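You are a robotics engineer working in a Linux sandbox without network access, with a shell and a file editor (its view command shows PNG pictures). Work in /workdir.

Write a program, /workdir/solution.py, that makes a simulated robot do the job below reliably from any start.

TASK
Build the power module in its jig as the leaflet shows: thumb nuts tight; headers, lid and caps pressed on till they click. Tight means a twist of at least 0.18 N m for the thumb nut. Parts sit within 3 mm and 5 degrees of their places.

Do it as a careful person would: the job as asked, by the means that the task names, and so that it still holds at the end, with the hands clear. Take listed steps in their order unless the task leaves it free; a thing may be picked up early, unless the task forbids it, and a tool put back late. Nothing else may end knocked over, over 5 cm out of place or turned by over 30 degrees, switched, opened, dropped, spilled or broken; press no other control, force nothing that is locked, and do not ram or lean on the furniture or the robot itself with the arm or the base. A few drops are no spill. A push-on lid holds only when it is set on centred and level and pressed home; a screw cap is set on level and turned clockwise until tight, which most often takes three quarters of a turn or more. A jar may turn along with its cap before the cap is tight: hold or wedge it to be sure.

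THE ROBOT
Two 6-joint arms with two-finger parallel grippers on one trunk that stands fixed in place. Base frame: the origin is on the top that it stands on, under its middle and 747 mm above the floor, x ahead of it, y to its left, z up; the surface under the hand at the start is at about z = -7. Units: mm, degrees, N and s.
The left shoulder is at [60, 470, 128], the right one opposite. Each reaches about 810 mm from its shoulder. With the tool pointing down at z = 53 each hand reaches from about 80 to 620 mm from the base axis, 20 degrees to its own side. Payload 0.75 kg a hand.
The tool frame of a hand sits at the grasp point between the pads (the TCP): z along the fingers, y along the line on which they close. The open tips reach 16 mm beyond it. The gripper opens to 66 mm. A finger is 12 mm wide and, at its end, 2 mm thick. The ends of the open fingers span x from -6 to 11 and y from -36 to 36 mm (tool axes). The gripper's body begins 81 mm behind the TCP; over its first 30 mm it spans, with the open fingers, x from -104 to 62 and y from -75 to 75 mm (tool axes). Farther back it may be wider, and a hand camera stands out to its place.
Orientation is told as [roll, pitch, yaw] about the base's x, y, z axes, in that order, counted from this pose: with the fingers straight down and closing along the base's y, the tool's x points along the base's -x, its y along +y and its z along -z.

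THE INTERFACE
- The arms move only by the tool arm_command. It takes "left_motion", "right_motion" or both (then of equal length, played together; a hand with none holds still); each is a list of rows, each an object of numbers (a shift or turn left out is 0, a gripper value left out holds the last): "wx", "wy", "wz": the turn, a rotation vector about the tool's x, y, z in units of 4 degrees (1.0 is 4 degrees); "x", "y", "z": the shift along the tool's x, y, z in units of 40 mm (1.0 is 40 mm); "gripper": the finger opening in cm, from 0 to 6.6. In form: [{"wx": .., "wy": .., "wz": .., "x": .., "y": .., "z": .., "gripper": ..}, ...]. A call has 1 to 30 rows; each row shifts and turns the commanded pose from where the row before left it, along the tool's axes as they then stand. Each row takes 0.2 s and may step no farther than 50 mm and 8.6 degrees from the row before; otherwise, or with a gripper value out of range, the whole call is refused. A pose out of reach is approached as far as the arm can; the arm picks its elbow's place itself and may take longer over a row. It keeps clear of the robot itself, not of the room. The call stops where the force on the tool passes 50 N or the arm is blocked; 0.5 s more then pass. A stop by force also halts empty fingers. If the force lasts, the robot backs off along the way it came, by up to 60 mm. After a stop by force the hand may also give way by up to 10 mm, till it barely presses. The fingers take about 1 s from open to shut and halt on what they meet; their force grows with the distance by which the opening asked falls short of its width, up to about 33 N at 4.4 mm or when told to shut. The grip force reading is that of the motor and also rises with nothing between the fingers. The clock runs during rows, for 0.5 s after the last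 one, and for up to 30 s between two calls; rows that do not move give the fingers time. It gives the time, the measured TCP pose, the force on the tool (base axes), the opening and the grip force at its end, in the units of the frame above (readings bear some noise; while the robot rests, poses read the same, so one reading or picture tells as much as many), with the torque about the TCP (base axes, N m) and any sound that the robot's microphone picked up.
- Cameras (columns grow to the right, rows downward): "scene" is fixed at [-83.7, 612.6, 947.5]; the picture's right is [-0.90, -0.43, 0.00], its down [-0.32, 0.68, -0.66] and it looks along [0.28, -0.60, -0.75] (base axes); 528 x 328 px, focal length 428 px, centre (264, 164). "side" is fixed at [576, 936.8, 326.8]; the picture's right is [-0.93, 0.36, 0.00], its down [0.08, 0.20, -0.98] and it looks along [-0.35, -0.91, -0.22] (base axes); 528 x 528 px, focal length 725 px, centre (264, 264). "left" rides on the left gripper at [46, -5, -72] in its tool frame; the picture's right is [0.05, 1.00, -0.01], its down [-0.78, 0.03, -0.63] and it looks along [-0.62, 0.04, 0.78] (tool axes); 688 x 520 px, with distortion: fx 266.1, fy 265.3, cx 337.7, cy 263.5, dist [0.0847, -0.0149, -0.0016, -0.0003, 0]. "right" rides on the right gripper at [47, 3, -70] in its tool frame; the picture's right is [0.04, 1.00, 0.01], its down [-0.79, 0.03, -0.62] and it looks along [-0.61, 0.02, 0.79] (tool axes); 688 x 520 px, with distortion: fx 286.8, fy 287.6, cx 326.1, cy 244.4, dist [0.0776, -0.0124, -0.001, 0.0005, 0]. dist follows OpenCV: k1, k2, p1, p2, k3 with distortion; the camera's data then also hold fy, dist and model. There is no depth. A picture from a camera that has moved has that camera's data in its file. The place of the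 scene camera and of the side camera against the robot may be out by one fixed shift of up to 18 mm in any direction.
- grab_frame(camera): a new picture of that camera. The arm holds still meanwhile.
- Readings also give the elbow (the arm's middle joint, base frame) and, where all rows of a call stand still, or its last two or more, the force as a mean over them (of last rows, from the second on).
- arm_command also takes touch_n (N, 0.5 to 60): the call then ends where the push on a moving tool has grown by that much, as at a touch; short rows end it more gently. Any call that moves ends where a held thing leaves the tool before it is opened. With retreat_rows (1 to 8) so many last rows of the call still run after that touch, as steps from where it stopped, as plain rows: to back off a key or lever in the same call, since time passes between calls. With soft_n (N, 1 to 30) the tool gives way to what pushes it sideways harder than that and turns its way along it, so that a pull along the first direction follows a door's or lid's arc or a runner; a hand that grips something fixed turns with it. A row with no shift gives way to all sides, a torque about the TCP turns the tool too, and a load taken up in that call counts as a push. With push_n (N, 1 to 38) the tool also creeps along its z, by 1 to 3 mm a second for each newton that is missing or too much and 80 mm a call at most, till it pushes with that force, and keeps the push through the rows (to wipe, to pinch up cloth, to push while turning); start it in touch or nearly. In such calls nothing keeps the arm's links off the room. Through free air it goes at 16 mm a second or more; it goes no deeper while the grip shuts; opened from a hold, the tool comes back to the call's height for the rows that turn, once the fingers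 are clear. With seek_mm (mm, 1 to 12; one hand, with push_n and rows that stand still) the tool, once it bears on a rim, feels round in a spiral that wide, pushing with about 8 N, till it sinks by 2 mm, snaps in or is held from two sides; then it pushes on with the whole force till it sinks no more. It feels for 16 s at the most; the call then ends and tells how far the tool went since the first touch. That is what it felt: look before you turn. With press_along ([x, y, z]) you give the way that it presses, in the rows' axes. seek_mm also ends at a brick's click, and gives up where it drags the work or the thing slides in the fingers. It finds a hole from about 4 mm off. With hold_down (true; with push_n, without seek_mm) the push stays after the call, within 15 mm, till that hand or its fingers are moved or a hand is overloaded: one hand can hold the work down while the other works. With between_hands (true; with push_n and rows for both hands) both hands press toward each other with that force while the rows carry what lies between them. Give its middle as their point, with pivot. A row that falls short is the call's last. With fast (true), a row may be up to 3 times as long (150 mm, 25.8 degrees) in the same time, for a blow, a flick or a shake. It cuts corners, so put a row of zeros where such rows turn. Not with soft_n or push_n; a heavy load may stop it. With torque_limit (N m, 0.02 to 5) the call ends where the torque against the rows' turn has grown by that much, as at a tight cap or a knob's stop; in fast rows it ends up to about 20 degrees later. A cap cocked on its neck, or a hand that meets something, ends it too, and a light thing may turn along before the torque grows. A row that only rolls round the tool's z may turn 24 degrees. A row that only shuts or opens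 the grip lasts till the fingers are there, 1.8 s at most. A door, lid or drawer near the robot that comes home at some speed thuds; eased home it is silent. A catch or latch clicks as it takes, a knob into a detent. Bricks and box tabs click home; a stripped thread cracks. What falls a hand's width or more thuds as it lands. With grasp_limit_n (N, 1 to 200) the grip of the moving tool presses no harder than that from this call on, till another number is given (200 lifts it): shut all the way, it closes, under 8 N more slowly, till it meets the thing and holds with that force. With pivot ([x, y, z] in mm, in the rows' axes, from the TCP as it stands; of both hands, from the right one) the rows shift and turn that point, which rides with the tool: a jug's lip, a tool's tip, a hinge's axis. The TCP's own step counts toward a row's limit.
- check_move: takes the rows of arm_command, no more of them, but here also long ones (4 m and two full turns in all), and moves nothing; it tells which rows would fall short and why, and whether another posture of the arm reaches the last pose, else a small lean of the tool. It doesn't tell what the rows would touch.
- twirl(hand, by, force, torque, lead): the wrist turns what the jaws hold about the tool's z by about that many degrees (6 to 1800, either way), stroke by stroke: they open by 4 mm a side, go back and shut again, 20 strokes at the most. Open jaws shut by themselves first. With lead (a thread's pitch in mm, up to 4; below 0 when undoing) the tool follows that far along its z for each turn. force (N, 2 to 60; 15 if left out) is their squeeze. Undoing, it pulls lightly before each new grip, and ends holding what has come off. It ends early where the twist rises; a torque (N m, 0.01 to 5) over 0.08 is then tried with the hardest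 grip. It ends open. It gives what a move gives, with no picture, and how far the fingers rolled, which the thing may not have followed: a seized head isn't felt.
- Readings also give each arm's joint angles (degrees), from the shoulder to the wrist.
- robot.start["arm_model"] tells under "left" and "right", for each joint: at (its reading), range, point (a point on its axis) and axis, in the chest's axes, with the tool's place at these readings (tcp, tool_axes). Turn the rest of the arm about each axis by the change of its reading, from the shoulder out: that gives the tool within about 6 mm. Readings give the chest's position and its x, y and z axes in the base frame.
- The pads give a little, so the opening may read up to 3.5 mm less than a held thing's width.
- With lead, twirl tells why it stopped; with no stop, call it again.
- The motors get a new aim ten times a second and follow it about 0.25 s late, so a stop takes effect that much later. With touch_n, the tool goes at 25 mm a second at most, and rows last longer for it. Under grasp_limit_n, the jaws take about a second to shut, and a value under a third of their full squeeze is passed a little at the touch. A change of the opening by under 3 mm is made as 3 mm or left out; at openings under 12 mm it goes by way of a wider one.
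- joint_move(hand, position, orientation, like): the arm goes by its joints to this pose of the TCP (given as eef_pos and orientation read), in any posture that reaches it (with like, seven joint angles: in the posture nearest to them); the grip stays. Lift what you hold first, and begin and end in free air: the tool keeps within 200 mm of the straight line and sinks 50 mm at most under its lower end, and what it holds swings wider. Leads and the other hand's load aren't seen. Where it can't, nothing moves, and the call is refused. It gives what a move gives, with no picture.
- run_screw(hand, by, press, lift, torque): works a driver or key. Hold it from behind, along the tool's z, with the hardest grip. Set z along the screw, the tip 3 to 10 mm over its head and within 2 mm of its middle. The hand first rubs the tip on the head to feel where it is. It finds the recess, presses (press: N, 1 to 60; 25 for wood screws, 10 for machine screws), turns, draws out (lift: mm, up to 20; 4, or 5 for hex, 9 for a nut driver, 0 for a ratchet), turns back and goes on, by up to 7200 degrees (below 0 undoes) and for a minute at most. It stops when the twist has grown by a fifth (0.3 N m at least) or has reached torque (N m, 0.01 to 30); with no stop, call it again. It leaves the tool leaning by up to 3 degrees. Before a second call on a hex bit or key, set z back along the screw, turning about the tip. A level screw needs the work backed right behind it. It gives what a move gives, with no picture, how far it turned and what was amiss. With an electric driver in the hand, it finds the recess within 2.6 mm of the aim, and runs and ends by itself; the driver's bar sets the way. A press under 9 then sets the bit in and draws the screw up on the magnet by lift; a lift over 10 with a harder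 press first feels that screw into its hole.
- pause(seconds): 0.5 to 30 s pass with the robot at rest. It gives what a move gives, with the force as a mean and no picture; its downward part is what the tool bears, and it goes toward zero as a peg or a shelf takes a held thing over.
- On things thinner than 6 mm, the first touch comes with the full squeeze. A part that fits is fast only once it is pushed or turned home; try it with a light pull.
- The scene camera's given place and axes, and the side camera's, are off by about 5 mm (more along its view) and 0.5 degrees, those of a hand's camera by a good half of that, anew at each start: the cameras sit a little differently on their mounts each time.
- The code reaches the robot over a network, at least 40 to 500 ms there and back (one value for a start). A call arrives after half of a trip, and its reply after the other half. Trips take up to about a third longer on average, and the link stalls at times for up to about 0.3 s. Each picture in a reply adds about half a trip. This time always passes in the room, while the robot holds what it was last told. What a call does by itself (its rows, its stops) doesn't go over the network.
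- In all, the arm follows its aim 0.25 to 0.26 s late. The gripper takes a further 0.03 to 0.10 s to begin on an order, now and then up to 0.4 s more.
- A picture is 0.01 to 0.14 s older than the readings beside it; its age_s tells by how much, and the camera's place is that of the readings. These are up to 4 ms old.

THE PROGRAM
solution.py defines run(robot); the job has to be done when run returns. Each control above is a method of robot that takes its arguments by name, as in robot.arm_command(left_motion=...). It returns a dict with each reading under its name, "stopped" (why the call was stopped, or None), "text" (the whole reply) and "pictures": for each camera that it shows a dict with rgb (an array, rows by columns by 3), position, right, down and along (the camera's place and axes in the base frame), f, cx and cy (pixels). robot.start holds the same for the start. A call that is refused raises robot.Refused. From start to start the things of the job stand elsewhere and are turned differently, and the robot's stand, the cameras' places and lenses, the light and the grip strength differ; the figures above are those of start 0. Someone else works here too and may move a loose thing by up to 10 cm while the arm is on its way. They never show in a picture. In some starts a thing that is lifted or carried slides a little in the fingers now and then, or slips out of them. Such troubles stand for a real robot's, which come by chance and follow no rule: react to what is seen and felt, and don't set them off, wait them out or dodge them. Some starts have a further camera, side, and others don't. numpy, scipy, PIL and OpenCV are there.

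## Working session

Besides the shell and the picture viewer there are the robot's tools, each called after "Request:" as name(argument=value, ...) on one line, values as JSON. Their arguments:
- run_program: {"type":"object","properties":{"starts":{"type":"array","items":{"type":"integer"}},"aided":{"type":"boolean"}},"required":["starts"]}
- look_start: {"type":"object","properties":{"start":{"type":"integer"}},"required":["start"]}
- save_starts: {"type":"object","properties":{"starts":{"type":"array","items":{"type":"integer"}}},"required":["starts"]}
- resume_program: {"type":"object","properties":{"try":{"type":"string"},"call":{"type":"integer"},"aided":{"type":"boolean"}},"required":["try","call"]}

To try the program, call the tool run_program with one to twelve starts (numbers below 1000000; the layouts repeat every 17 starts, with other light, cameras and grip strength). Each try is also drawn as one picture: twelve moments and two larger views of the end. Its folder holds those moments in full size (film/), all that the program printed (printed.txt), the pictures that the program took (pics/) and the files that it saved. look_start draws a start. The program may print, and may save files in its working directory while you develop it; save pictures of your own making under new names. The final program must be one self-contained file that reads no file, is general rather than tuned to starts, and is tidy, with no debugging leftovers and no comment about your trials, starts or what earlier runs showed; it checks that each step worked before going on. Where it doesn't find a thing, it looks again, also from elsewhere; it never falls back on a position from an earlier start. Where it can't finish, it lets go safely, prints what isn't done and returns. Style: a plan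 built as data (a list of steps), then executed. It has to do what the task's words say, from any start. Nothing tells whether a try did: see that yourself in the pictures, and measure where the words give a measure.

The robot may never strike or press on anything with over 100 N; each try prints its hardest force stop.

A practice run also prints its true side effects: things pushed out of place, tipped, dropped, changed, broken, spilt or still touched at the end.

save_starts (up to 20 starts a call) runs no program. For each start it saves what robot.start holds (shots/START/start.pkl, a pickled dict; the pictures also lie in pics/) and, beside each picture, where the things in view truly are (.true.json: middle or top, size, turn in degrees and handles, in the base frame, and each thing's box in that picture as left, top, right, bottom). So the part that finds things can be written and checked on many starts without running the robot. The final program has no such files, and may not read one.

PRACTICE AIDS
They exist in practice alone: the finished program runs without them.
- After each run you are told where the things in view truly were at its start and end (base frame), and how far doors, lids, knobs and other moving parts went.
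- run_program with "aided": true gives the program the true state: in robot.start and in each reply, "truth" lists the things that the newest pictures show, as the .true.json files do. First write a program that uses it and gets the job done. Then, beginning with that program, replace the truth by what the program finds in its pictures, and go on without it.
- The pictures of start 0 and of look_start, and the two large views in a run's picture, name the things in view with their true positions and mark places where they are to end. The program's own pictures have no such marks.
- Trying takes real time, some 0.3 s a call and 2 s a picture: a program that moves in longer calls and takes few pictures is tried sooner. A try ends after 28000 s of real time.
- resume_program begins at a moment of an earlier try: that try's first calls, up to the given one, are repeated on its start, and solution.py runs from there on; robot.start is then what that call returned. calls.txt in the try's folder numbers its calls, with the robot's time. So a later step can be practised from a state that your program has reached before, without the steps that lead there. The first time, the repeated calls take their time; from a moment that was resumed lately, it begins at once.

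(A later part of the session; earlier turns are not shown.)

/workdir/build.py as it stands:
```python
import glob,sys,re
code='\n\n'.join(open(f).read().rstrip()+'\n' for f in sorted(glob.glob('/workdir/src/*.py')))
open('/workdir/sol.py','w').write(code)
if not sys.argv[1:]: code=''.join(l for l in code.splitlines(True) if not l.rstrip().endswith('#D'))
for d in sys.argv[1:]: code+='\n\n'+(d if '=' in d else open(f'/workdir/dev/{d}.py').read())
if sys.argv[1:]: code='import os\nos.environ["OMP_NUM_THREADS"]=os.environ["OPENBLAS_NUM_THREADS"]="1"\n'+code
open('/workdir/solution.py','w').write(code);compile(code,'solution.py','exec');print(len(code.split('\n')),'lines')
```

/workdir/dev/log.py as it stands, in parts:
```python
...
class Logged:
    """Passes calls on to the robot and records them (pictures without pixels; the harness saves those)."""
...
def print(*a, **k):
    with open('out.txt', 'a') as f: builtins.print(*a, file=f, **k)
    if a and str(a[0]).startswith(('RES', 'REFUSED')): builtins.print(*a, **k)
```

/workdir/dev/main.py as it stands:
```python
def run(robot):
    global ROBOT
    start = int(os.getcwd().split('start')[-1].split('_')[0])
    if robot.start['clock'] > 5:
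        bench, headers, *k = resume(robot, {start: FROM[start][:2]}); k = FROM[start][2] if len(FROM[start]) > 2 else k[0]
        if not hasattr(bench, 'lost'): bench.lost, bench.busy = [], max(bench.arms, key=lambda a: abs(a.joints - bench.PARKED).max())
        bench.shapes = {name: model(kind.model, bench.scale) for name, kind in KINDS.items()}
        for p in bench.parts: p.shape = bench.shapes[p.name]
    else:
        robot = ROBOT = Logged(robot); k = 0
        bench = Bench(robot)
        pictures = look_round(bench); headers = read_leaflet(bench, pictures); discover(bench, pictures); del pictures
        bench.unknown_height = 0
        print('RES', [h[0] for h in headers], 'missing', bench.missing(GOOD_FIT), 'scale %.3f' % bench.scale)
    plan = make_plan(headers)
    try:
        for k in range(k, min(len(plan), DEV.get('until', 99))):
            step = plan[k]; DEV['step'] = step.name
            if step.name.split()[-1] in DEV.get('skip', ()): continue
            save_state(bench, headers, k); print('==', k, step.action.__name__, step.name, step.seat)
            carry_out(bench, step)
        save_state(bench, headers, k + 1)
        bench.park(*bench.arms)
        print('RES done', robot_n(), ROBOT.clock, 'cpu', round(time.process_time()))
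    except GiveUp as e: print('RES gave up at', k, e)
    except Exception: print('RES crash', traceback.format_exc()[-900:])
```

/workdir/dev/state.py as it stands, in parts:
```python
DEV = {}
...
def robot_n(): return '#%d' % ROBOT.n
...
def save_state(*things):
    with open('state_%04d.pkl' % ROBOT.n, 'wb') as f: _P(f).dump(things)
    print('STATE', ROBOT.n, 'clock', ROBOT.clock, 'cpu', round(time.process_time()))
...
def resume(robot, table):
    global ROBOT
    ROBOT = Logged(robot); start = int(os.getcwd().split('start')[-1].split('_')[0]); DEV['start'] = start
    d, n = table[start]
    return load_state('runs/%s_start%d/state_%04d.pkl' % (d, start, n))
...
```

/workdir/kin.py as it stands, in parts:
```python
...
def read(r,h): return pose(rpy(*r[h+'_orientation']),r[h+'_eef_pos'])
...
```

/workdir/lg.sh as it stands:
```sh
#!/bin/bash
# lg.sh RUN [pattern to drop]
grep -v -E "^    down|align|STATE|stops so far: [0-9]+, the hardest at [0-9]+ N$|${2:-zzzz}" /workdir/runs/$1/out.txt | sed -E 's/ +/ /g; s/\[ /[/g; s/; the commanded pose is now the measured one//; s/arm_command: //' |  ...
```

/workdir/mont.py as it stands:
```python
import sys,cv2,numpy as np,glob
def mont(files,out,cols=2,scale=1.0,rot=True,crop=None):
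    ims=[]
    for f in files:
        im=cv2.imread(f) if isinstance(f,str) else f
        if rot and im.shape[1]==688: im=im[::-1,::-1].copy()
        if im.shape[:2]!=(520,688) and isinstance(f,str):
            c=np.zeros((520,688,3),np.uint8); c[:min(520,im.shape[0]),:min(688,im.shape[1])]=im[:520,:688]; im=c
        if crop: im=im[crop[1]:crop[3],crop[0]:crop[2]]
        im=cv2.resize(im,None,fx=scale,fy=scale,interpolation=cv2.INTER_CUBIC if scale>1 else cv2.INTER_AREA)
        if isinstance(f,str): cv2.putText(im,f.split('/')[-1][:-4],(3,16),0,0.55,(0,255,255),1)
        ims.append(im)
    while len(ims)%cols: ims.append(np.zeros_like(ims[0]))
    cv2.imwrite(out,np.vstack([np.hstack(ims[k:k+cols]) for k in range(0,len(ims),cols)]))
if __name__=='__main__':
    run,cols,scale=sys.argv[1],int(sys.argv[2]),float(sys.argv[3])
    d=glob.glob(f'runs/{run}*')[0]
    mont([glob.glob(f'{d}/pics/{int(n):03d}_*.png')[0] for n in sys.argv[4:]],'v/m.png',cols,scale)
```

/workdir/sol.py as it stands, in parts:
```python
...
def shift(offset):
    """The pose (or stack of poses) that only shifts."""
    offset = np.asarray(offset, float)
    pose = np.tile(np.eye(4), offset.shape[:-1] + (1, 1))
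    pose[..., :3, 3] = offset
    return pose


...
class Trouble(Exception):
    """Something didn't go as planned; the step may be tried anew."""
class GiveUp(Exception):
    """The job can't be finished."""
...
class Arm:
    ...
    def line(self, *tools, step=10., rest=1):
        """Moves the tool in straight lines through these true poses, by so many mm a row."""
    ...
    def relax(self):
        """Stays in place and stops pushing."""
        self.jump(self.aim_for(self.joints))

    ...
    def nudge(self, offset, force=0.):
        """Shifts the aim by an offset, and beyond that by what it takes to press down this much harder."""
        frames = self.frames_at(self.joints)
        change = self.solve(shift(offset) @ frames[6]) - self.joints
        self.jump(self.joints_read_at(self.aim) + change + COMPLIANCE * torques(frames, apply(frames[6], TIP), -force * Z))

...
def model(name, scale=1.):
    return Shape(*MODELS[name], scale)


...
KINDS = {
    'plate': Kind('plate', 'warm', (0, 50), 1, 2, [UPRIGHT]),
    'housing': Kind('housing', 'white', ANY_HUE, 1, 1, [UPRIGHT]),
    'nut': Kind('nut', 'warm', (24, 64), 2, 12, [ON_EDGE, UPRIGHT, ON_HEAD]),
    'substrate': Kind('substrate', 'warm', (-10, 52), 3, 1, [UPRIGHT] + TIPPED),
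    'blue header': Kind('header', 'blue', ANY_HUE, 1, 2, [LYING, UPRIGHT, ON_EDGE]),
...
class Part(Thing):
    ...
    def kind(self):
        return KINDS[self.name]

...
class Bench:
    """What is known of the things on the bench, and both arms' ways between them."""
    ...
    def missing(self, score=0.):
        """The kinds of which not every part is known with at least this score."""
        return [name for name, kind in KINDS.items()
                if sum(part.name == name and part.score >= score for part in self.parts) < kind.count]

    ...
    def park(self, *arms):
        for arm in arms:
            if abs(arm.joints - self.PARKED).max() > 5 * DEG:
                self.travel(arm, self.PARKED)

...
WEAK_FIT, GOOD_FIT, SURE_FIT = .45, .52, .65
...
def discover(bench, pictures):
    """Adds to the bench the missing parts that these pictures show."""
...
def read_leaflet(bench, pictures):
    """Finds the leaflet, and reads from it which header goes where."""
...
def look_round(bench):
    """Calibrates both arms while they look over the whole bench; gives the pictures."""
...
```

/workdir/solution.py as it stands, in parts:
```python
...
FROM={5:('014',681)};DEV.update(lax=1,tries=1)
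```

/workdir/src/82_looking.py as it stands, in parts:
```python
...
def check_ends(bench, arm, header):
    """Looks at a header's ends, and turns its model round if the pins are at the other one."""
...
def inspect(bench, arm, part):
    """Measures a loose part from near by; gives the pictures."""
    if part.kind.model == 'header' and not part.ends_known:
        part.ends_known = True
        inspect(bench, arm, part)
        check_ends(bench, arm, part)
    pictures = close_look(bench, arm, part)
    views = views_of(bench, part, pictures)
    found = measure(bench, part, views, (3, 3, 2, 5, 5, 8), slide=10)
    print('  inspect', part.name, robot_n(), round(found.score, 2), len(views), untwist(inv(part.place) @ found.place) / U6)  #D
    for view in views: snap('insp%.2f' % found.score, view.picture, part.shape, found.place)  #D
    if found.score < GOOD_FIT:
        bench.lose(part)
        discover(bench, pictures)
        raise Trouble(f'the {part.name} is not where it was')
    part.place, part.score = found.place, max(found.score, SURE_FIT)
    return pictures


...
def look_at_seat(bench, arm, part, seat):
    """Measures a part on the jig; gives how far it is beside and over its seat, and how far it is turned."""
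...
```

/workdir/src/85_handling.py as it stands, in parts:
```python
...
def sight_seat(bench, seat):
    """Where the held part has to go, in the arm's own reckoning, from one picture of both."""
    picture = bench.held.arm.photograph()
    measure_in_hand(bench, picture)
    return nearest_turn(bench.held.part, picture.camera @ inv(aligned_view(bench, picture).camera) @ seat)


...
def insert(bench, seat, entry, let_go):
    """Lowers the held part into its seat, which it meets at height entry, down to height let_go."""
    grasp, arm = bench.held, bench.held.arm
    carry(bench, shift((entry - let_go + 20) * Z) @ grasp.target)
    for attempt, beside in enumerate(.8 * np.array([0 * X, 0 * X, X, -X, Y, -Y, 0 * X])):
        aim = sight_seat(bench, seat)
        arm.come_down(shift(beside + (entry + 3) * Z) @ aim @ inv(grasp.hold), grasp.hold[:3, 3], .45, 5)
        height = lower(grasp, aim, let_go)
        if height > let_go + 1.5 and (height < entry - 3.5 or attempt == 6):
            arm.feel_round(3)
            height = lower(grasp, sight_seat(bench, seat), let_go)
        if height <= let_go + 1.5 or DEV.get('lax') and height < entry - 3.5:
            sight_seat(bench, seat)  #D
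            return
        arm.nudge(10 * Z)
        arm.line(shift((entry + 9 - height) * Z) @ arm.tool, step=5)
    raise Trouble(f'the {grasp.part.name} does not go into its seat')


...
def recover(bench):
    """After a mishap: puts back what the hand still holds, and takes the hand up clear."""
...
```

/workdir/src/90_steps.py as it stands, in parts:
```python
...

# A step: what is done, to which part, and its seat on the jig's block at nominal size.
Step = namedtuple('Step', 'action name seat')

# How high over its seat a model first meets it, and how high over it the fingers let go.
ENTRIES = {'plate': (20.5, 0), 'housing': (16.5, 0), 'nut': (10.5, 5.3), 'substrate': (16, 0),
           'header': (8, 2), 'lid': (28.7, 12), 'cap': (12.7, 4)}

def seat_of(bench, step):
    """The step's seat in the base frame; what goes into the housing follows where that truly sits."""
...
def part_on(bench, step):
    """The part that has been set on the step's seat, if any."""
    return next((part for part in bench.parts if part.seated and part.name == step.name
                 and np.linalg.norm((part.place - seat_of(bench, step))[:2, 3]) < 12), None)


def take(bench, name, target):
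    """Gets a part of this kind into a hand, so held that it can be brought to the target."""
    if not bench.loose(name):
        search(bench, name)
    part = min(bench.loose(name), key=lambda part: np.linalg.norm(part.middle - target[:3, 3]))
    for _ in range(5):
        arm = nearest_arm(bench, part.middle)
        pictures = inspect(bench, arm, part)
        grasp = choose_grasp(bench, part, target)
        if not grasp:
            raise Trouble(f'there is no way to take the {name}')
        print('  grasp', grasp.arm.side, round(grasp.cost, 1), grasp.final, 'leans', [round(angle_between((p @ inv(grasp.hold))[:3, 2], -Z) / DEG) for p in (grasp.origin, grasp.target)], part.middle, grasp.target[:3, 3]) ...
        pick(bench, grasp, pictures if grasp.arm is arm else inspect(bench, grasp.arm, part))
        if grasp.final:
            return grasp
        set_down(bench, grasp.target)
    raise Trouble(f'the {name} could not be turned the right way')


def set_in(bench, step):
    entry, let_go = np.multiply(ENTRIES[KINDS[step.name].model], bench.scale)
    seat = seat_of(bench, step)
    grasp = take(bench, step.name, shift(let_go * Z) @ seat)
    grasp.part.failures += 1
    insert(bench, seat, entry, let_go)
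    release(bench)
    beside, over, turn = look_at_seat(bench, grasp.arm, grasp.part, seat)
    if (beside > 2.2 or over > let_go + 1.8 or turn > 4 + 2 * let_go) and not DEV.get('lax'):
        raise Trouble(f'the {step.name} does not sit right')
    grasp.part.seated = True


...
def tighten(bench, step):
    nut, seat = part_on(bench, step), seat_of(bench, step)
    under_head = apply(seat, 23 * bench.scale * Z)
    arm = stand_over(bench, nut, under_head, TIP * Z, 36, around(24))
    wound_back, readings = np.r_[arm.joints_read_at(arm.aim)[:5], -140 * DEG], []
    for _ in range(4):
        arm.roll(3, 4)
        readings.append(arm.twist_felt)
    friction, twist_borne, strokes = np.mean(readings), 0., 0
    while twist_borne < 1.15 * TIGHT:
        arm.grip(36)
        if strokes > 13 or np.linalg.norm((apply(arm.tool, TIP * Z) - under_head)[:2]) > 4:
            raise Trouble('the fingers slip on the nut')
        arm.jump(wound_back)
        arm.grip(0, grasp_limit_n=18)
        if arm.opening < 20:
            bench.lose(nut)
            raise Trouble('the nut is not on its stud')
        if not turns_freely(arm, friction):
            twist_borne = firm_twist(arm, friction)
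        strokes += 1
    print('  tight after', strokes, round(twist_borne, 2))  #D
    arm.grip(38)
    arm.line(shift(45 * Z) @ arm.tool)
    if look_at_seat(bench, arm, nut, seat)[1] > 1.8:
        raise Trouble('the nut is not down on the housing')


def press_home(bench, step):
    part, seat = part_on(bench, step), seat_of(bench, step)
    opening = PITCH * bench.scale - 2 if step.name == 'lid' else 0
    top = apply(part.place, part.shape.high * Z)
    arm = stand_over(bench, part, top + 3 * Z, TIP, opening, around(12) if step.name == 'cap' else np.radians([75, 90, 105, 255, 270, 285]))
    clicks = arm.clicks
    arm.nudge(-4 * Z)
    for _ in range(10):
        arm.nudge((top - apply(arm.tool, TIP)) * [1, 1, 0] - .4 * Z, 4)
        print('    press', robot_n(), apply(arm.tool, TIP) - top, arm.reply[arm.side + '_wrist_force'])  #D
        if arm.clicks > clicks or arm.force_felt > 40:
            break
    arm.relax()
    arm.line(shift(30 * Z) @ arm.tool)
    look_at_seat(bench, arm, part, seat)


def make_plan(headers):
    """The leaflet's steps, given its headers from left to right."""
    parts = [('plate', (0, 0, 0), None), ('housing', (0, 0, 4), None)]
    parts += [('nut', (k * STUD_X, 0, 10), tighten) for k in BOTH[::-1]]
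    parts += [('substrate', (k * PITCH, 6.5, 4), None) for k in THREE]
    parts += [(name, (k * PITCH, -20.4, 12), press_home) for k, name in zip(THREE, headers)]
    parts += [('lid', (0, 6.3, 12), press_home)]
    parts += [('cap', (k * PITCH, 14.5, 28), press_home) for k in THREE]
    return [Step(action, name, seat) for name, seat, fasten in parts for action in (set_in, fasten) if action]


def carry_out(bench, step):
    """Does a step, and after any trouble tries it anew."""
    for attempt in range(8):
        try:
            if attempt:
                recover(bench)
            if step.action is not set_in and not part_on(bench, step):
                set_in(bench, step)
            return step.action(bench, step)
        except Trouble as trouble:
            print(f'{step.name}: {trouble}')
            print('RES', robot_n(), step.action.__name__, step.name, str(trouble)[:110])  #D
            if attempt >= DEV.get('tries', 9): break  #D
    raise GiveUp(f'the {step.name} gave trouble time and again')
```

```bash
cd /workdir && ./lg.sh 016_start5 "in hand" | head -70; grep -n "down" runs/017_start5/out.txt | sed -n 14,30p
```

```text
== 3 tighten nut (72, 0, 10)
 roll j5 134.3 tw 0.15 25.2 [0.3 -0.8 -3.7] [(-142.0, 53.0)]
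 roll j5 134.6 tw 0.10 25.2 [0.2 -0.1 -4.4] [(-51.0, 53.0)]
 roll j5 134.6 tw 0.08 25.2 [0.3 -0.2 -5.1] [(40.0, 52.0)]
 roll j5 134.6 tw 0.10 25.2 [0.3 -0.1 -5.9] [(133.0, 51.0)]
 roll j5 134.7 tw 0.07 25.2 [0.6 -1.1 -6.5] [(-131.0, 50.0)]
 roll j5 134.4 tw 0.16 25.2 [0.4 -0.5 -6.9] [(-40.0, 50.0)]
 #406 stops so far: 1, the hardest at 65 N | stopped in row 3 (right hand): the torque grew by the amount asked
 stop j5 -126.3 tw -0.28 25.2 [-1.3 -0.1 -7.2] [(-47.0, 50.0)]
 grip j5 -126.7 tw -0.07 24.8 [0.7 0.5 -5.8] [(-47.0, 50.0)]
 slow j5 -126.3 tw 0.45 24.8 [0.7 0.5 -5.8] [(-47.0, 50.0)]
 slow j5 -124.8 tw 0.43 24.8 [0.7 0.5 -5.8] [(-49.0, 50.0)]
 slow j5 -123.3 tw 0.51 24.8 [0.7 0.5 -5.8] [(-50.0, 50.0)]
 slow j5 -121.9 tw 0.49 24.8 [0.7 0.5 -5.8] [(-51.0, 50.0)]
 slow j5 -120.8 tw 0.61 24.8 [0.7 0.5 -5.9] [(-52.0, 50.0)]
 grip j5 -120.1 tw -0.14 24.8 [-0.3 0.1 1. ] [(-52.0, 50.0)]
 slow j5 -119.7 tw 0.48 24.8 [-0.3 0.1 1. ] [(-53.0, 50.0)]
 slow j5 -118.3 tw 0.54 24.8 [-0.1 0.3 1.1] [(-53.0, 50.0)]
 slow j5 -116.4 tw 0.48 24.4 [0.3 0.3 1.1] [(-53.0, 50.0)]
 slow j5 -114.7 tw 0.46 24.8 [0.3 0.4 0.8] [(-53.0, 50.0)]
 slow j5 -113.5 tw 0.45 24.8 [0.4 0.4 0.7] [(-54.0, 50.0)]
 slow j5 -112.2 tw 0.45 24.8 [0.4 0.3 0.7] [(-54.0, 50.0)]
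 slow j5 -110.8 tw 0.39 24.8 [0.4 0.3 0.6] [(-54.0, 50.0)]
 slow j5 -109.0 tw 0.38 24.8 [0.4 0.3 0.6] [(-54.0, 50.0)]
 slow j5 -107.6 tw 0.41 24.8 [0.4 0.4 0.5] [(-54.0, 50.0)]
 slow j5 -106.0 tw 0.39 24.8 [0. 0.4 0.5] [(-54.0, 50.0)]
 slow j5 -104.0 tw 0.32 24.8 [-0.3 0.4 0.5] [(-54.0, 50.0)]
 slow j5 -102.9 tw 0.34 24.8 [-0.5 0.5 0.5] [(-54.0, 50.0)]
 relax j5 -102.8 tw -0.02 24.8 [-0.4 0.5 0.6] [(-54.0, 50.0)]
 open j5 -102.8 tw -0.01 40.0 [-0.1 0.2 0.6] [(-54.0, 50.0)]
 seat nut #467 0.72 156 [-0.16 -0.13 -0.12 -0.2 -0.15 0. ]
RES done #468 811.2 cpu 1
87:    down #818 [-0.29 -0.72 -1.56] [ 0.04  0.18 -0.02 -0.09  0.18 -0.12]
88:    down #820 [-0.2   0.93  0.99] [ 0.07  0.12 -0.41 -0.04  0.23  0.22]
89:    down #822 [0.51 0.55 1.09] [-0.02  0.   -0.21 -0.03  0.05  0.12]
104:    down #843 [ 1.47 -0.8   0.4 ] [-0.1  -0.3   0.55 -0.19 -0.62  0.  ]
105:    down #845 [0.12 0.44 0.04] [ 0.05  0.14 -0.28 -0.09  0.17  0.11]
110:    down #852 [-0.39  0.46 -1.03] [ 0.01  0.09  0.06  0.15 -0.16 -0.06]
111:    down #854 [ 0.58 -0.22  0.88] [-0.16  0.   -0.16  0.22  0.22 -0.13]
112:    down #856 [-0.04  0.14  0.37] [ 0.09 -0.03 -0.04 -0.21  0.02 -0.24]
126:    down #874 [-0.13 -0.7   0.19] [ 0.01 -0.27  0.44 -0.08 -0.29  0.03]
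145:    down #903 [ 0.44 -0.39  0.14] [ 0.06 -0.23  0.46 -0.17 -0.65  0.14]
150:    down #909 [-0.21 -0.23  0.22] [-0.11  0.19 -0.41  0.21  0.37 -0.1 ]
164:    down #927 [-1.15  0.98 -0.3 ] [ 0.17  0.23 -0.32 -0.    0.29  0.4 ]
165:    down #929 [ 1.2  -0.11  0.5 ] [-0.17 -0.07  0.01  0.09 -0.13 -0.48]
166:    down #931 [ 0.03 -0.13 -0.3 ] [-0.   -0.16  0.32 -0.01 -0.37 -0.29]
```

```bash
cd /workdir && cp -r src src_bak_0345 && python3 - <<'EOF'
import re
p='src/90_steps.py'; s=open(p).read()
s=s.replace("""# How high over its seat a model first""","""TIGHT = .18     # N m

# How high over its seat a model first""")
s=s.replace("'header': (8, 2), 'lid': (28.7, 12), 'cap': (12.7, 4)}","'header': (8, 2), 'lid': (27.5, 10.8), 'cap': (10.2, 1.7)}")
s=s.replace("""    if (beside > 2.2 or over > let_go + 1.8 or turn > 4 + 2 * let_go) and not DEV.get('lax'):
        raise Trouble(f'the {step.name} does not sit right')
    grasp.part.seated = True
""","""    if beside > 2.2 or over > let_go + 1.8 or turn > 4 + 2 * let_go:
        raise Trouble(f'the {step.name} does not sit right')
    grasp.part.seated = True
    return grasp.part
""")
s=s.replace("""        pictures = inspect(bench, arm, part)
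        grasp = choose""","""        pictures = inspect(bench, arm, part)
        if part.kind.model == 'header' and not part.ends_known:
            check_ends(bench, arm, part)
        grasp = choose""")
s=s.replace("nut, seat = part_on(bench, step), seat_of(bench, step)","nut, seat = part_on(bench, step) or set_in(bench, step), seat_of(bench, step)")
s=s.replace("part, seat = part_on(bench, step), seat_of(bench, step)","part, seat = part_on(bench, step) or set_in(bench, step), seat_of(bench, step)")
s=s.replace("""    for _ in range(10):
        arm.nudge((top""","""    for _ in range(14):
        if arm.clicks > clicks or arm.force_felt > 43:
            break
        arm.nudge((top""")
s=s.replace("""        if arm.clicks > clicks or arm.force_felt > 40:
            break
    arm.relax()
    arm.line(shift(30 * Z) @ arm.tool)
    look_at_seat(bench, arm, part, seat)
""","""    clicked, pressed_hard = arm.clicks > clicks, arm.force_felt > 38
    arm.relax()
    arm.line(shift(30 * Z) @ arm.tool)
    beside, over, turn = look_at_seat(bench, arm, part, seat)
    if not clicked: print('RES no click', robot_n(), step.name, round(over, 1))  #D
    part.seated = beside < 2.5 and over < 2.8 and turn < 5
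    if not (part.seated and (clicked or pressed_hard and over < .6)):
        raise Trouble(f'the {step.name} has not clicked home')
""")
s=s.replace("BOTH[::-1]]","BOTH]").replace("(0, 6.3, 12), press_home","(0, 6.5, 13.2), press_home").replace("14.5, 28), press_home","14.7, 30.5), press_home")
i=s.index('def carry_out')
s=s[:i]+'''def get_ready(bench):
    """Looks over the bench and reads the leaflet; gives the plan."""
    pictures = look_round(bench)
    plan = make_plan(read_leaflet(bench, pictures))
    discover(bench, pictures)
    bench.unknown_height = 0.
    return plan


def persevere(bench, what, action, *arguments):
    """Does something, and after any trouble tries it anew."""
    for attempt in range(8):
        try:
            if attempt:
                recover(bench)
            return action(bench, *arguments)
        except Trouble as trouble:
            print(f'{what}: {trouble}')
            print('RES', robot_n(), what, str(trouble)[:90])  #D
            if attempt >= DEV.get('tries', 9): break  #D
    raise GiveUp(f'"{what}" went wrong time and again')


def run(robot):
    bench, to_do = Bench(robot), ['everything']
    try:
        to_do = persevere(bench, 'get ready', get_ready)
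        while to_do:
            persevere(bench, to_do[0], to_do[0].action, to_do[0])
            del to_do[0]
        print('The power module is built.')
    except GiveUp as reason:
        print(f'Given up, as {reason}. Not done:', ', '.join(map(str, to_do)))
    with contextlib.suppress(GiveUp):
        persevere(bench, 'withdraw', withdraw)
'''
s=s.replace("""# A step: what is done, to which part, and its seat on the jig's block at nominal size.
Step = namedtuple('Step', 'action name seat')
""",'''class Step(namedtuple('Step', 'action name seat')):
    """What is done, to which part, and where that sits on the jig's block at nominal size."""

    def __str__(self):
        return f'{self.action.__name__.replace("_", " ")} the {self.name}'

''')
open(p,'w').write(s)

p='src/85_handling.py'; s=open(p).read()
s=s.replace(" or DEV.get('lax') and height < entry - 3.5:",":").replace("            sight_seat(bench, seat)  #D\n","")
s+='''

def withdraw(bench):
    """Ends with both hands empty and clear of the work."""
    recover(bench)
    bench.park(*bench.arms)
'''
open(p,'w').write(s)

p='src/82_looking.py'; s=open(p).read()
s=s.replace("""    if part.kind.model == 'header' and not part.ends_known:
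        part.ends_known = True
        inspect(bench, arm, part)
        check_ends(bench, arm, part)
""","")
open(p,'w').write(s)

open('dev/main.py','w').write('''def run(robot):
    global ROBOT
    start = int(os.getcwd().split('start')[-1].split('_')[0])
    k = 0
    try:
        if robot.start['clock'] > 5:
            bench, headers, *k = resume(robot, {start: FROM[start][:2]}); k = FROM[start][2] if len(FROM[start]) > 2 else k[0]
            bench.shapes = {name: model(kind.model, bench.scale) for name, kind in KINDS.items()}
            for p in bench.parts: p.shape = bench.shapes[p.name]
        else:
            robot = ROBOT = Logged(robot)
            bench = Bench(robot)
            headers = [s.name for s in persevere(bench, 'get ready', get_ready) if 'header' in s.name][::2]
            print('RES', ''.join(h[0] for h in headers), 'missing', bench.missing(GOOD_FIT), 'scale %.3f' % bench.scale)
        plan = make_plan(headers)
        for k in range(k, min(len(plan), DEV.get('until', 99))):
            step = plan[k]; DEV['step'] = step.name
            if step.name.split()[-1] in DEV.get('skip', ()): continue
            save_state(bench, headers, k); print('==', k, step, step.seat)
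            persevere(bench, step, step.action, step)
        save_state(bench, headers, k + 1)
        withdraw(bench)
        print('RES done', robot_n(), ROBOT.clock, 'cpu', round(time.process_time()))
    except GiveUp as e: print('RES gave up at', k, e)
    except Exception: print('RES crash', traceback.format_exc()[-900:])
''')
EOF
python3 build.py log state main "DEV.update(tries=3)"
```

```text
1976 lines
```

```bash
cd /workdir && grep -n "TIGHT =\|def run\|def withdraw\|def persevere\|DEV.update" solution.py
```

```text
1684:def withdraw(bench):
1699:TIGHT = .18     # N m
1850:def persevere(bench, what, action, *arguments):
1864:def run(robot):
1949:def run(robot):
1976:DEV.update(tries=3)
```

Request:
run_program(starts=[0,1,2,3,4,6])

```text
start 0: the program ran to its end; ended at 511 s after 316 calls; force stops 0; side effects: none; picture: runs/018_start0/film.png
truly, at the start (base frame, mm): copper base plate middle [313.0, 196.0, 8.0], turned -92.0 degrees; module housing middle [199.0, 226.0, 7.0], turned 133.0 degrees; chip substrate middle [437.0, -349.0, 10.0], turned 180.0 degrees; chip substrate middle [300.0, -266.0, 16.0], turned -151.0 degrees; chip substrate middle [194.0, -455.0, 13.0], turned -128.0 degrees; thumb nut middle [427.0, -471.0, 5.0], turned -18.0 degrees; thumb nut middle [386.0, -217.0, 5.0], turned -141.0 degrees; blue signal header middle [40.0, -145.0, -4.0], turned 38.0 degrees; green signal header middle [306.0, -328.0, 2.0], turned 152.0 degrees; yellow signal header middle [0.0, -193.0, -4.0], turned 30.0 degrees; module lid middle [448.0, 82.0, 4.0], turned -96.0 degrees; terminal cap middle [59.0, -305.0, -1.0], turned -160.0 degrees; terminal cap middle [163.0, -97.0, -1.0], turned -75.0 degrees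; terminal cap middle [75.0, -53.0, -1.0], turned -23.0 degrees; leaflet middle [573.0, -106.0, 125.0], turned -102.0 degrees
truly, at the end (base frame, mm): copper base plate middle [254.0, -71.0, 18.0], turned 75.0 degrees; module housing middle [253.0, -71.0, 28.0], turned -104.0 degrees; chip substrate middle [437.0, -349.0, 10.0], turned 180.0 degrees; chip substrate middle [300.0, -266.0, 16.0], turned -151.0 degrees; chip substrate middle [194.0, -455.0, 13.0], turned -128.0 degrees; thumb nut middle [427.0, -471.0, 5.0], turned -18.0 degrees; thumb nut middle [174.0, 60.0, 5.0], turned 46.0 degrees; blue signal header middle [40.0, -145.0, -4.0], turned 38.0 degrees; green signal header middle [306.0, -328.0, 2.0], turned 152.0 degrees; yellow signal header middle [0.0, -193.0, -4.0], turned 30.0 degrees; module lid middle [448.0, 82.0, 4.0], turned -96.0 degrees; terminal cap middle [59.0, -305.0, -1.0], turned -160.0 degrees; terminal cap middle [163.0, -97.0, -1.0], turned -75.0 degrees; terminal cap middle [75.0, -53.0, -1.0], turned -23.0 degrees; leaflet middle [573.0, -106.0, 125.0], turned -102.0 degrees
RES bgy missing [] scale 0.952
RES #207 set in the housing the housing does not sit right
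RES #310 set in the nut the nut is not on its seat
RES #312 set in the nut a pose is out of the right arm's reach
RES #314 set in the nut a pose is out of the right arm's reach
RES #316 set in the nut a pose is out of the right arm's reach
RES gave up at 2 "set in the nut" went wrong time and again

start 1: the program ran to its end; ended at 633 s after 353 calls; force stops 0; side effects: none; picture: runs/018_start1/film.png
truly, at the start (base frame, mm): copper base plate middle [166.0, 255.0, 8.0], turned -83.0 degrees; module housing middle [294.0, 347.0, 8.0], turned -144.0 degrees; chip substrate middle [378.0, -434.0, 11.0], turned -148.0 degrees; chip substrate middle [204.0, -156.0, 11.0], turned 16.0 degrees; chip substrate middle [546.0, -314.0, 11.0], turned -78.0 degrees; thumb nut middle [339.0, -60.0, 6.0], turned 117.0 degrees; thumb nut middle [68.0, -174.0, 6.0], turned 81.0 degrees; blue signal header middle [427.0, -44.0, -4.0], turned 68.0 degrees; green signal header middle [431.0, -440.0, -4.0], turned 52.0 degrees; yellow signal header middle [220.0, -257.0, 2.0], turned -107.0 degrees; module lid middle [391.0, 71.0, 0.0], turned -174.0 degrees; terminal cap middle [465.0, -309.0, 0.0], turned 158.0 degrees; terminal cap middle [354.0, -251.0, 6.0], turned -26.0 degrees; terminal cap middle [31.0, -296.0, 0.0], turned 52.0 degrees; leaflet middle [567.0, 5.0, 125.0], turned -88.0 degrees
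truly, at the end (base frame, mm): 
RES bgy missing [] scale 0.997
RES #188 set in the nut the nut is not on its seat
RES #338 set in the nut there is no way to take the nut
RES #343 set in the nut there is no way to take the nut
RES #348 set in the nut there is no way to take the nut
RES #353 set in the nut there is no way to take the nut
RES gave up at 4 "set in the nut" went wrong time and again

start 2: the program ran to its end; ended at 597 s after 358 calls; force stops 0; side effects: none; picture: runs/018_start2/film.png
truly, at the start (base frame, mm): copper base plate middle [204.0, 302.0, 13.0], turned -59.0 degrees; module housing middle [325.0, 399.0, 16.0], turned 126.0 degrees; chip substrate middle [414.0, -22.0, 16.0], turned -87.0 degrees; chip substrate middle [547.0, -179.0, 16.0], turned 105.0 degrees; chip substrate middle [465.0, -180.0, 22.0], turned -23.0 degrees; thumb nut middle [326.0, -198.0, 17.0], turned -81.0 degrees; thumb nut middle [169.0, -34.0, 11.0], turned -98.0 degrees; blue signal header middle [444.0, -84.0, 6.0], turned 31.0 degrees; green signal header middle [170.0, 42.0, 1.0], turned 96.0 degrees; yellow signal header middle [557.0, -254.0, 1.0], turned 0.0 degrees; module lid middle [367.0, 114.0, 5.0], turned 57.0 degrees; terminal cap middle [358.0, 24.0, 5.0], turned -130.0 degrees; terminal cap middle [149.0, -230.0, 5.0], turned 113.0 degrees; terminal cap middle [475.0, -330.0, 5.0], turned 106.0 degrees; leaflet middle [551.0, 116.0, 130.0], turned -78.0 degrees
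truly, at the end (base frame, mm): copper base plate middle [248.0, 37.0, 24.0], turned -77.0 degrees; module housing middle [248.0, 37.0, 34.0], turned -77.0 degrees; chip substrate middle [414.0, -22.0, 16.0], turned -87.0 degrees; chip substrate middle [547.0, -179.0, 16.0], turned 105.0 degrees; chip substrate middle [465.0, -180.0, 22.0], turned -23.0 degrees; thumb nut middle [302.0, -226.0, 21.0], turned 109.0 degrees; thumb nut middle [232.0, 107.0, 50.0], turned 111.0 degrees; blue signal header middle [444.0, -84.0, 6.0], turned 31.0 degrees; green signal header middle [170.0, 42.0, 1.0], turned 96.0 degrees; yellow signal header middle [557.0, -254.0, 1.0], turned 0.0 degrees; module lid middle [367.0, 114.0, 5.0], turned 57.0 degrees; terminal cap middle [358.0, 24.0, 5.0], turned -130.0 degrees; terminal cap middle [149.0, -230.0, 5.0], turned 113.0 degrees; terminal cap middle [475.0, -330.0, 5.0], turned 106.0 degrees; leaflet middle [551.0, 116.0, 130.0], turned -78.0 degrees
RES bgy missing [] scale 0.998
RES #323 set in the nut the nut is not on its seat
RES #348 set in the nut there is no way to take the nut
RES #353 set in the nut there is no way to take the nut
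RES #358 set in the nut there is no way to take the nut
RES gave up at 4 "set in the nut" went wrong time and again

start 3: the program ran to its end; ended at 1167 s after 851 calls; force stops 0; side effects: none; picture: runs/018_start3/film.png
truly, at the start (base frame, mm): copper base plate middle [196.0, 255.0, 11.0], turned -101.0 degrees; module housing middle [320.0, -9.0, 10.0], turned -77.0 degrees; chip substrate middle [254.0, -418.0, 13.0], turned -142.0 degrees; chip substrate middle [437.0, -267.0, 18.0], turned -34.0 degrees; chip substrate middle [217.0, -249.0, 19.0], turned 105.0 degrees; thumb nut middle [409.0, -53.0, 8.0], turned 37.0 degrees; thumb nut middle [325.0, -360.0, 14.0], turned 2.0 degrees; blue signal header middle [137.0, -251.0, -1.0], turned 52.0 degrees; green signal header middle [389.0, -445.0, -1.0], turned -108.0 degrees; yellow signal header middle [292.0, -177.0, 4.0], turned 22.0 degrees; module lid middle [341.0, 230.0, 10.0], turned -129.0 degrees; terminal cap middle [417.0, -354.0, 8.0], turned 72.0 degrees; terminal cap middle [28.0, -281.0, 2.0], turned -152.0 degrees; terminal cap middle [58.0, -89.0, 2.0], turned 160.0 degrees
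truly, at the end (base frame, mm): copper base plate middle [255.0, -13.0, 21.0], turned -89.0 degrees; module housing middle [256.0, -12.0, 31.0], turned -88.0 degrees; chip substrate middle [263.0, -45.0, 41.0], turned -88.0 degrees; chip substrate middle [263.0, -12.0, 41.0], turned -88.0 degrees; chip substrate middle [262.0, 21.0, 41.0], turned -88.0 degrees; thumb nut middle [254.0, 57.0, 46.0], turned -157.0 degrees; thumb nut middle [257.0, -83.0, 46.0], turned 76.0 degrees; blue signal header middle [235.0, 21.0, 44.0], turned 92.0 degrees; green signal header middle [236.0, -13.0, 44.0], turned -87.0 degrees; yellow signal header middle [237.0, -46.0, 44.0], turned 94.0 degrees; module lid middle [262.0, -12.0, 40.0], turned -89.0 degrees; terminal cap middle [271.0, -45.0, 56.0], turned 162.0 degrees; terminal cap middle [270.0, -12.0, 56.0], turned 82.0 degrees; terminal cap middle [269.0, 22.0, 56.0], turned -151.0 degrees
RES bgy missing [] scale 0.975
RES #695 set in the cap the cap is not where it was
RES done #851 1166.8 cpu 33

start 4: the program ran to its end; ended at 1614 s after 967 calls; force stops 0; side effects: none; picture: runs/018_start4/film.png
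truly, at the start (base frame, mm): copper base plate middle [102.0, 271.0, 15.0], turned -87.0 degrees; module housing middle [229.0, 348.0, 19.0], turned -170.0 degrees; chip substrate middle [339.0, -22.0, 16.0], turned 151.0 degrees; chip substrate middle [517.0, -250.0, 16.0], turned 173.0 degrees; chip substrate middle [346.0, -332.0, 22.0], turned 9.0 degrees; thumb nut middle [85.0, -280.0, 12.0], turned 73.0 degrees; thumb nut middle [313.0, -432.0, 12.0], turned -101.0 degrees; blue signal header middle [120.0, -63.0, 3.0], turned -102.0 degrees; green signal header middle [54.0, -152.0, 3.0], turned -108.0 degrees; yellow signal header middle [196.0, -177.0, 8.0], turned -148.0 degrees; module lid middle [287.0, 81.0, 11.0], turned -154.0 degrees; terminal cap middle [465.0, -267.0, 6.0], turned 157.0 degrees; terminal cap middle [326.0, -142.0, 12.0], turned -61.0 degrees; terminal cap middle [468.0, -209.0, 6.0], turned 134.0 degrees; leaflet middle [482.0, 98.0, 132.0], turned -79.0 degrees
truly, at the end (base frame, mm): copper base plate middle [208.0, 16.0, 24.0], turned -77.0 degrees; module housing middle [207.0, 16.0, 34.0], turned -77.0 degrees; chip substrate middle [206.0, 49.0, 44.0], turned -77.0 degrees; chip substrate middle [221.0, -14.0, 44.0], turned -77.0 degrees; chip substrate middle [214.0, 17.0, 44.0], turned -77.0 degrees; thumb nut middle [192.0, 82.0, 48.0], turned -86.0 degrees; thumb nut middle [223.0, -50.0, 48.0], turned -106.0 degrees; blue signal header middle [181.0, 43.0, 46.0], turned -77.0 degrees; green signal header middle [188.0, 12.0, 46.0], turned 102.0 degrees; yellow signal header middle [196.0, -20.0, 46.0], turned 103.0 degrees; module lid middle [213.0, 17.0, 42.0], turned -78.0 degrees; terminal cap middle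 [228.0, -12.0, 58.0], turned -148.0 degrees; terminal cap middle [213.0, 50.0, 58.0], turned -19.0 degrees; terminal cap middle [221.0, 19.0, 58.0], turned -170.0 degrees; leaflet middle [482.0, 98.0, 132.0], turned -79.0 degrees
RES bgy missing [] scale 0.943
RES #283 tighten the nut the fingers slip on the nut
RES #711 set in the yellow header the fingers missed the yellow header
RES done #967 1613.3 cpu 50

start 6: the program ran to its end; ended at 1384 s after 924 calls; force stops 0; side effects: none; picture: runs/018_start6/film.png
truly, at the start (base frame, mm): copper base plate middle [235.0, 263.0, 9.0], turned -84.0 degrees; module housing middle [398.0, 97.0, 0.0], turned -133.0 degrees; chip substrate middle [273.0, -333.0, 16.0], turned 147.0 degrees; chip substrate middle [142.0, -331.0, 10.0], turned 158.0 degrees; chip substrate middle [561.0, -256.0, 10.0], turned -43.0 degrees; thumb nut middle [505.0, -250.0, 5.0], turned 12.0 degrees; thumb nut middle [373.0, -148.0, 11.0], turned 105.0 degrees; blue signal header middle [422.0, -432.0, -3.0], turned -96.0 degrees; green signal header middle [431.0, -389.0, -3.0], turned -18.0 degrees; yellow signal header middle [138.0, -150.0, -3.0], turned -61.0 degrees; module lid middle [316.0, 267.0, 7.0], turned 110.0 degrees; terminal cap middle [148.0, -45.0, 0.0], turned -67.0 degrees; terminal cap middle [394.0, -73.0, 0.0], turned -25.0 degrees; terminal cap middle [392.0, -255.0, 5.0], turned 12.0 degrees; leaflet middle [598.0, 23.0, 126.0], turned -84.0 degrees
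truly, at the end (base frame, mm): copper base plate middle [277.0, 16.0, 18.0], turned 94.0 degrees; module housing middle [278.0, 16.0, 27.0], turned -86.0 degrees; chip substrate middle [282.0, 49.0, 37.0], turned -86.0 degrees; chip substrate middle [283.0, 16.0, 37.0], turned -86.0 degrees; chip substrate middle [286.0, -16.0, 37.0], turned -86.0 degrees; thumb nut middle [272.0, 83.0, 42.0], turned 126.0 degrees; thumb nut middle [282.0, -51.0, 42.0], turned -78.0 degrees; blue signal header middle [256.0, 47.0, 40.0], turned -87.0 degrees; green signal header middle [259.0, 15.0, 40.0], turned 95.0 degrees; yellow signal header middle [261.0, -17.0, 40.0], turned 95.0 degrees; module lid middle [283.0, 17.0, 35.0], turned -86.0 degrees; terminal cap middle [291.0, 17.0, 51.0], turned 99.0 degrees; terminal cap middle [289.0, 50.0, 51.0], turned 76.0 degrees; terminal cap middle [293.0, -15.0, 51.0], turned 126.0 degrees
RES bgy missing [] scale 0.933
RES #186 set in the nut the nut is not on its seat
RES #268 tighten the nut the fingers slip on the nut
RES #384 tighten the nut the fingers slip on the nut
RES done #924 1384.4 cpu 38
```

```bash
cd /workdir; ./lg.sh 018_start0 | sed -n '/== 1 /,$p' | head -70; echo; ./lg.sh 018_start1 | sed -n '/== 2 /,$p' | head -70
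```

```text
== 1 set in the housing (0, 0, 4)
 inspect housing #130 0.92 2 [0.47 -0.82 -0.69 -0.46 -0.08 0.09]
 grasp left 4.1 True leans [2, 8] [199.07 226.3 8.02] [255.67 -70.23 20.04]
 last look #132 0.96 [-0.09 -0.53 -0.23 0.02 -0.17 -0.04]
 gripped #137 50.7 of 51.4 22.1 [1.49 -0.64 0.96 0.01 0.11 -0.3 ]
 in hand #140 0.93 239 [0.36 0.02 5.48] [0.36 0.2 0.23]
 at #151 [0.66 -0.4 15.3 0.08 0.02 -0.11] [1.6, -0.6, 4.7]
 at #152 [0. -0.63 8.09 -0.02 0.12 0.03] [1.4, 0.1, 2.9]
 at #153 [0.18 -0.44 3.78 -0.02 0.12 0.06] [1.5, -1.1, 3.3]
 at #154 [0.37 -0.17 2.7 -0.01 0.02 0.08] [2.1, -4.6, 9.3]
 #155 the left tool went since the first touch: [0.5, -0.1, -2.3] | stopped in row 2 (left hand): it sank and bears again, or is held from two sides
 in hand #157 0.93 239 [-0.06 0.01 -0.16] [0.48 -0.3 -0.02]
 at #158 [0.44 0.35 1.85 0.19 0.1 0.12] [0.1, -2.2, -1.0]
 in hand #161 0.93 239 [0. -0. 0.] [0. 0. 0.]
 at #172 [0.32 0.1 13.9 -0. -0.13 0.22] [1.4, -1.9, 2.2]
 at #173 [-0.23 0.23 7.68 -0.01 -0.02 0.26] [1.8, -3.8, 3.1]
 at #174 [-0.05 0.22 3.69 0.01 -0.12 0.3 ] [1.3, -1.9, 2.6]
 at #175 [0.4 0.27 1.7 0.01 -0.21 0.42] [1.7, -1.9, 8.1]
 #176 the left tool went since the first touch: [0.1, -0.1, -1.2] | stopped in row 2 (left hand): it sank and bears again, or is held from two sides
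 in hand #178 0.92 240 [-0.04 0.01 -0.13] [0.35 -0.32 0.4 ]
 at #179 [0.37 0.52 1.98 0.19 0.28 0.01] [-3.1, 10.5, -1.7]
 in hand #182 0.93 240 [-0. -0. 0.] [0. 0. -0.]
 at #193 [-0.13 0.33 13.36 -0.18 -0.07 -0.11] [1.9, -1.8, 2.9]
 at #194 [-0.47 0.21 7.75 -0.18 -0.06 0.04] [0.5, -2.7, 3.5]
 at #195 [-0.38 0.38 3.54 -0.17 -0.06 0.07] [1.7, -2.3, 2.3]
 at #196 [0.02 0.61 1.76 -0.16 -0.16 0.08] [1.3, -2.5, 8.0]
 #197 the left tool went since the first touch: [-0.1, -0.7, -1.3] | stopped in row 2 (left hand): it sank and bears again, or is held from two sides
 in hand #199 0.93 239 [-0.05 -0.01 -0.36] [0.84 0.35 0.06]
 seat housing #207 0.96 587 [0.38 0.56 2.58 5.21 -0.03 0.11]
set in the housing: the housing does not sit right
RES #207 set in the housing the housing does not sit right
 inspect housing #213 0.89 2 [-0.21 -0.02 -0.43 -0. 0.01 0.01]
 grasp left 4.8 True leans [5, 0] [255.53 -70.37 29.77] [255.67 -70.23 20.04]
 inspect housing #218 0.92 2 [0.59 0.13 0.69 -0.11 -0.04 -0.09]
 last look #220 0.95 [-0.19 -0.23 -0.02 0.7 0.06 -0.03]
 gripped #225 51.1 of 51.4 22.4 [-0.74 0.27 2.26 0.27 -0.42 0.13]
 in hand #228 0.92 193 [-0.87 -0.14 -0.29] [-1.18 0.07 -0.46]
 at #233 [-0.05 0.09 12.94 -0.05 0.12 0.35] [0.2, -0.8, 2.8]
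 at #234 [0.59 0.2 8.08 -0.04 0.02 0.39] [0.7, -1.3, 2.6]
 at #235 [0.14 0.03 3.75 0.06 0.03 0.33] [0.0, -2.4, 3.0]
 at #236 [0.19 0.28 0.85 0.07 0.03 0.35] [1.6, -3.2, 7.2]
 seat housing #244 0.96 587 [0.27 0.16 0.18 0.04 0.03 0.31]
== 2 set in the nut (-72, 0, 10)
 inspect nut #249 0.68 2 [-0.08 0.23 -0.18 0.17 0.37 -0. ]
 grasp right 14.5 False leans [0, 0] [389.22 -215.83 4.83] [316.72 -160.87 5.44]
 last look #251 0.66 [-0.96 -0.4 0.5 -0.17 0.5 0.01]
 gripped #260 24.0 of 25.1 33.6 [0.45 -0.54 0.91 0.1 -0.01 -0.1 ]
 in hand #263 0.77 88 [-0.46 -0.11 0.08] [-0. 0.38 -0.19]
 set down #266 [-0.37 -0.74 0.49 0.18 -0.11 -0.08]
 inspect nut #274 0.74 2 [-0.5 1.44 -0.69 0.07 -0.01 -0. ]
 grasp right 10.5 True leans [45, 45] [324.36 -175.14 4.55] [272.33 -3.74 30.8 ]
 last look #277 0.69 [0.46 -0.42 -1.95 -0.65 -1.36 0. ]
 gripped #282 23.8 of 25.1 33.0 [0.81 -0.19 0.16 0.01 0.3 -0.01]
 in hand #285 0.79 38 [-1. -0.11 4.37] [-0.2 4.59 -0.22]
 at #294 [-0.13 0.44 7.52 0.18 -0.1 0.18] [-0.4, -0.2, 2.4]
 at #295 [-0.93 -0.19 7.14 0.16 0.1 0.37] [-0.8, 1.8, 5.7]
 in hand #298 0.77 38 [-0.53 -0.01 0.29] [-0.02 -0.41 -0.02]
 at #301 [-0.31 0.12 7.78 0.25 -0.2 0.3 ] [-0.6, 3.3, 2.3]
 at #302 [-1.01 -0.94 6.5 0.16 -0. 0.46] [-1.0, 1.3, 4.8]
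 seat nut #310 0.22 134 [-2.33 2.04 -0.66 3.98 3.42 -0. ]
set in the nut: the nut is not on its seat
RES #310 set in the nut the nut is not on its seat
set in the nut: a pose is out of the right arm's reach
RES #312 set in the nut a pose is out of the right arm's reach
set in the nut: a pose is out of the right arm's reach
RES #314 set in the nut a pose is out of the right arm's reach
set in the nut: a pose is out of the right arm's reach
RES #316 set in the nut a pose is out of the right arm's reach
RES gave up at 2 "set in the nut" went wrong time and again

== 2 set in the nut (-72, 0, 10)
 inspect nut #162 0.64 2 [0.5 0.19 -0.18 0.37 0.01 -0.01]
 grasp right 10.6 True leans [46, 45] [342.15 -58.34 4.14] [229.01 57.15 31.58]
 last look #164 0.59 [0.03 -0.2 -1.34 -0.23 -0.57 0. ]
 gripped #171 25.2 of 26.3 33.5 [0.79 -0.12 0.19 0.04 0.1 0.14]
 in hand #174 0.75 54 [-3.16 0.03 2.53] [0.01 -4.82 -0.06]
 at #179 [0.15 0.18 8.97 -0.11 -0.08 -0.28] [0.0, 1.2, 2.3]
 at #180 [-0.35 0.85 6.07 -0.04 0.1 -0.26] [-0.5, 0.4, 5.2]
 seat nut #188 0.16 191 [-1.49 -0.36 3.18 -0.83 1.77 0. ]
set in the nut: the nut is not on its seat
RES #188 set in the nut the nut is not on its seat
 inspect nut #193 0.75 2 [0.1 -0.11 0.39 -0.12 -0.53 0.06]
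 grasp right 14.5 False leans [1, 0] [71.88 -173.06 4.95] [289.91 -258.47 10.42]
 last look #195 0.66 [-0.15 0.02 -0.5 0.26 1.18 -0. ]
 gripped #202 25.2 of 26.3 32.5 [0.66 -0.4 1.21 0.1 0.2 -0.1 ]
 in hand #205 0.68 75 [-0.46 0.16 -0.06] [-0. -0.17 -0.21]
 set down #208 [0.63 0.79 0.81 -0.56 0.15 -0.25]
 inspect nut #216 0.68 2 [-0.66 -2.59 0.53 -0.05 0.03 0.02]
 grasp right 10.5 True leans [45, 45] [273.01 -250.71 10.46] [229.01 57.15 31.58]
 last look #219 0.68 [-0.06 -0.09 0.09 0.12 -0.16 0. ]
 gripped #224 25.0 of 26.3 33.0 [-0.28 0. 0.28 -0.05 0. -0.14]
 in hand #227 0.72 80 [0.09 0.11 -0.87] [-0.16 -1.5 0.16]
 at #238 [0.3 0.06 9.73 -0.23 0.38 -0.29] [-2.6, -3.0, 3.9]
 at #239 [0.15 -0.32 6.59 -0.08 0.36 -0.13] [0.6, -1.7, 6.9]
 at #240 [0.15 -0.32 6.59 -0.08 0.36 -0.13] [-2.6, -5.4, 9.6]
 seat nut #248 0.68 176 [0.36 -0.03 6.01 -0.06 0.02 0. ]
== 3 tighten the nut (-72, 0, 10)
 #315 stopped in row 5 (right hand): the torque grew by the amount asked
 twists #320 [0.12 0.51 0.57 0.62] 0.12
 tight after 9 0.51
 seat nut #328 0.61 175 [-0.05 0.06 -0.18 -0.21 0.16 -0. ]
== 4 set in the nut (72, 0, 10)
 spot warm [228.55 108.96 1.9 ] nut 0.87
 inspect nut #338 0.87 2 [-0.1 -0.4 0.01 -0.5 0.22 0.02]
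set in the nut: there is no way to take the nut
RES #338 set in the nut there is no way to take the nut
 inspect nut #343 0.84 2 [0.03 -0.08 0.01 -0.04 0. 0.02]
set in the nut: there is no way to take the nut
RES #343 set in the nut there is no way to take the nut
 inspect nut #348 0.87 2 [-0.08 0.05 0.04 0.09 -0.07 0.02]
set in the nut: there is no way to take the nut
RES #348 set in the nut there is no way to take the nut
 inspect nut #353 0.88 2 [0.04 0.11 0.02 -0.01 -0.01 0.08]
set in the nut: there is no way to take the nut
RES #353 set in the nut there is no way to take the nut
RES gave up at 4 "set in the nut" went wrong time and again
```

```bash
cd /workdir && cat sn.py; python3 sn.py 018_start0:285:312
```

```text
import sys,glob,cv2
from mont import mont
fs=[]
for a in sys.argv[1:]:
    d,*r=a.split(':');F=sorted(glob.glob(f'runs/{d}/snaps/*.jpg'),key=lambda f:int(f.split('/')[-1].split('_')[1]))
    if len(r)==2: F=[f for f in F if int(r[0])<=int(f.split('/')[-1][:4])<=int(r[1])]
    if len(r)==1: F=[f for f in F if r[0] in f.split('/')[-1]]
    fs+=F
mont([cv2.imread(f) for f in fs[:30]],'v/m.png',min(6,len(fs)),1,False);print(len(fs))
4
```

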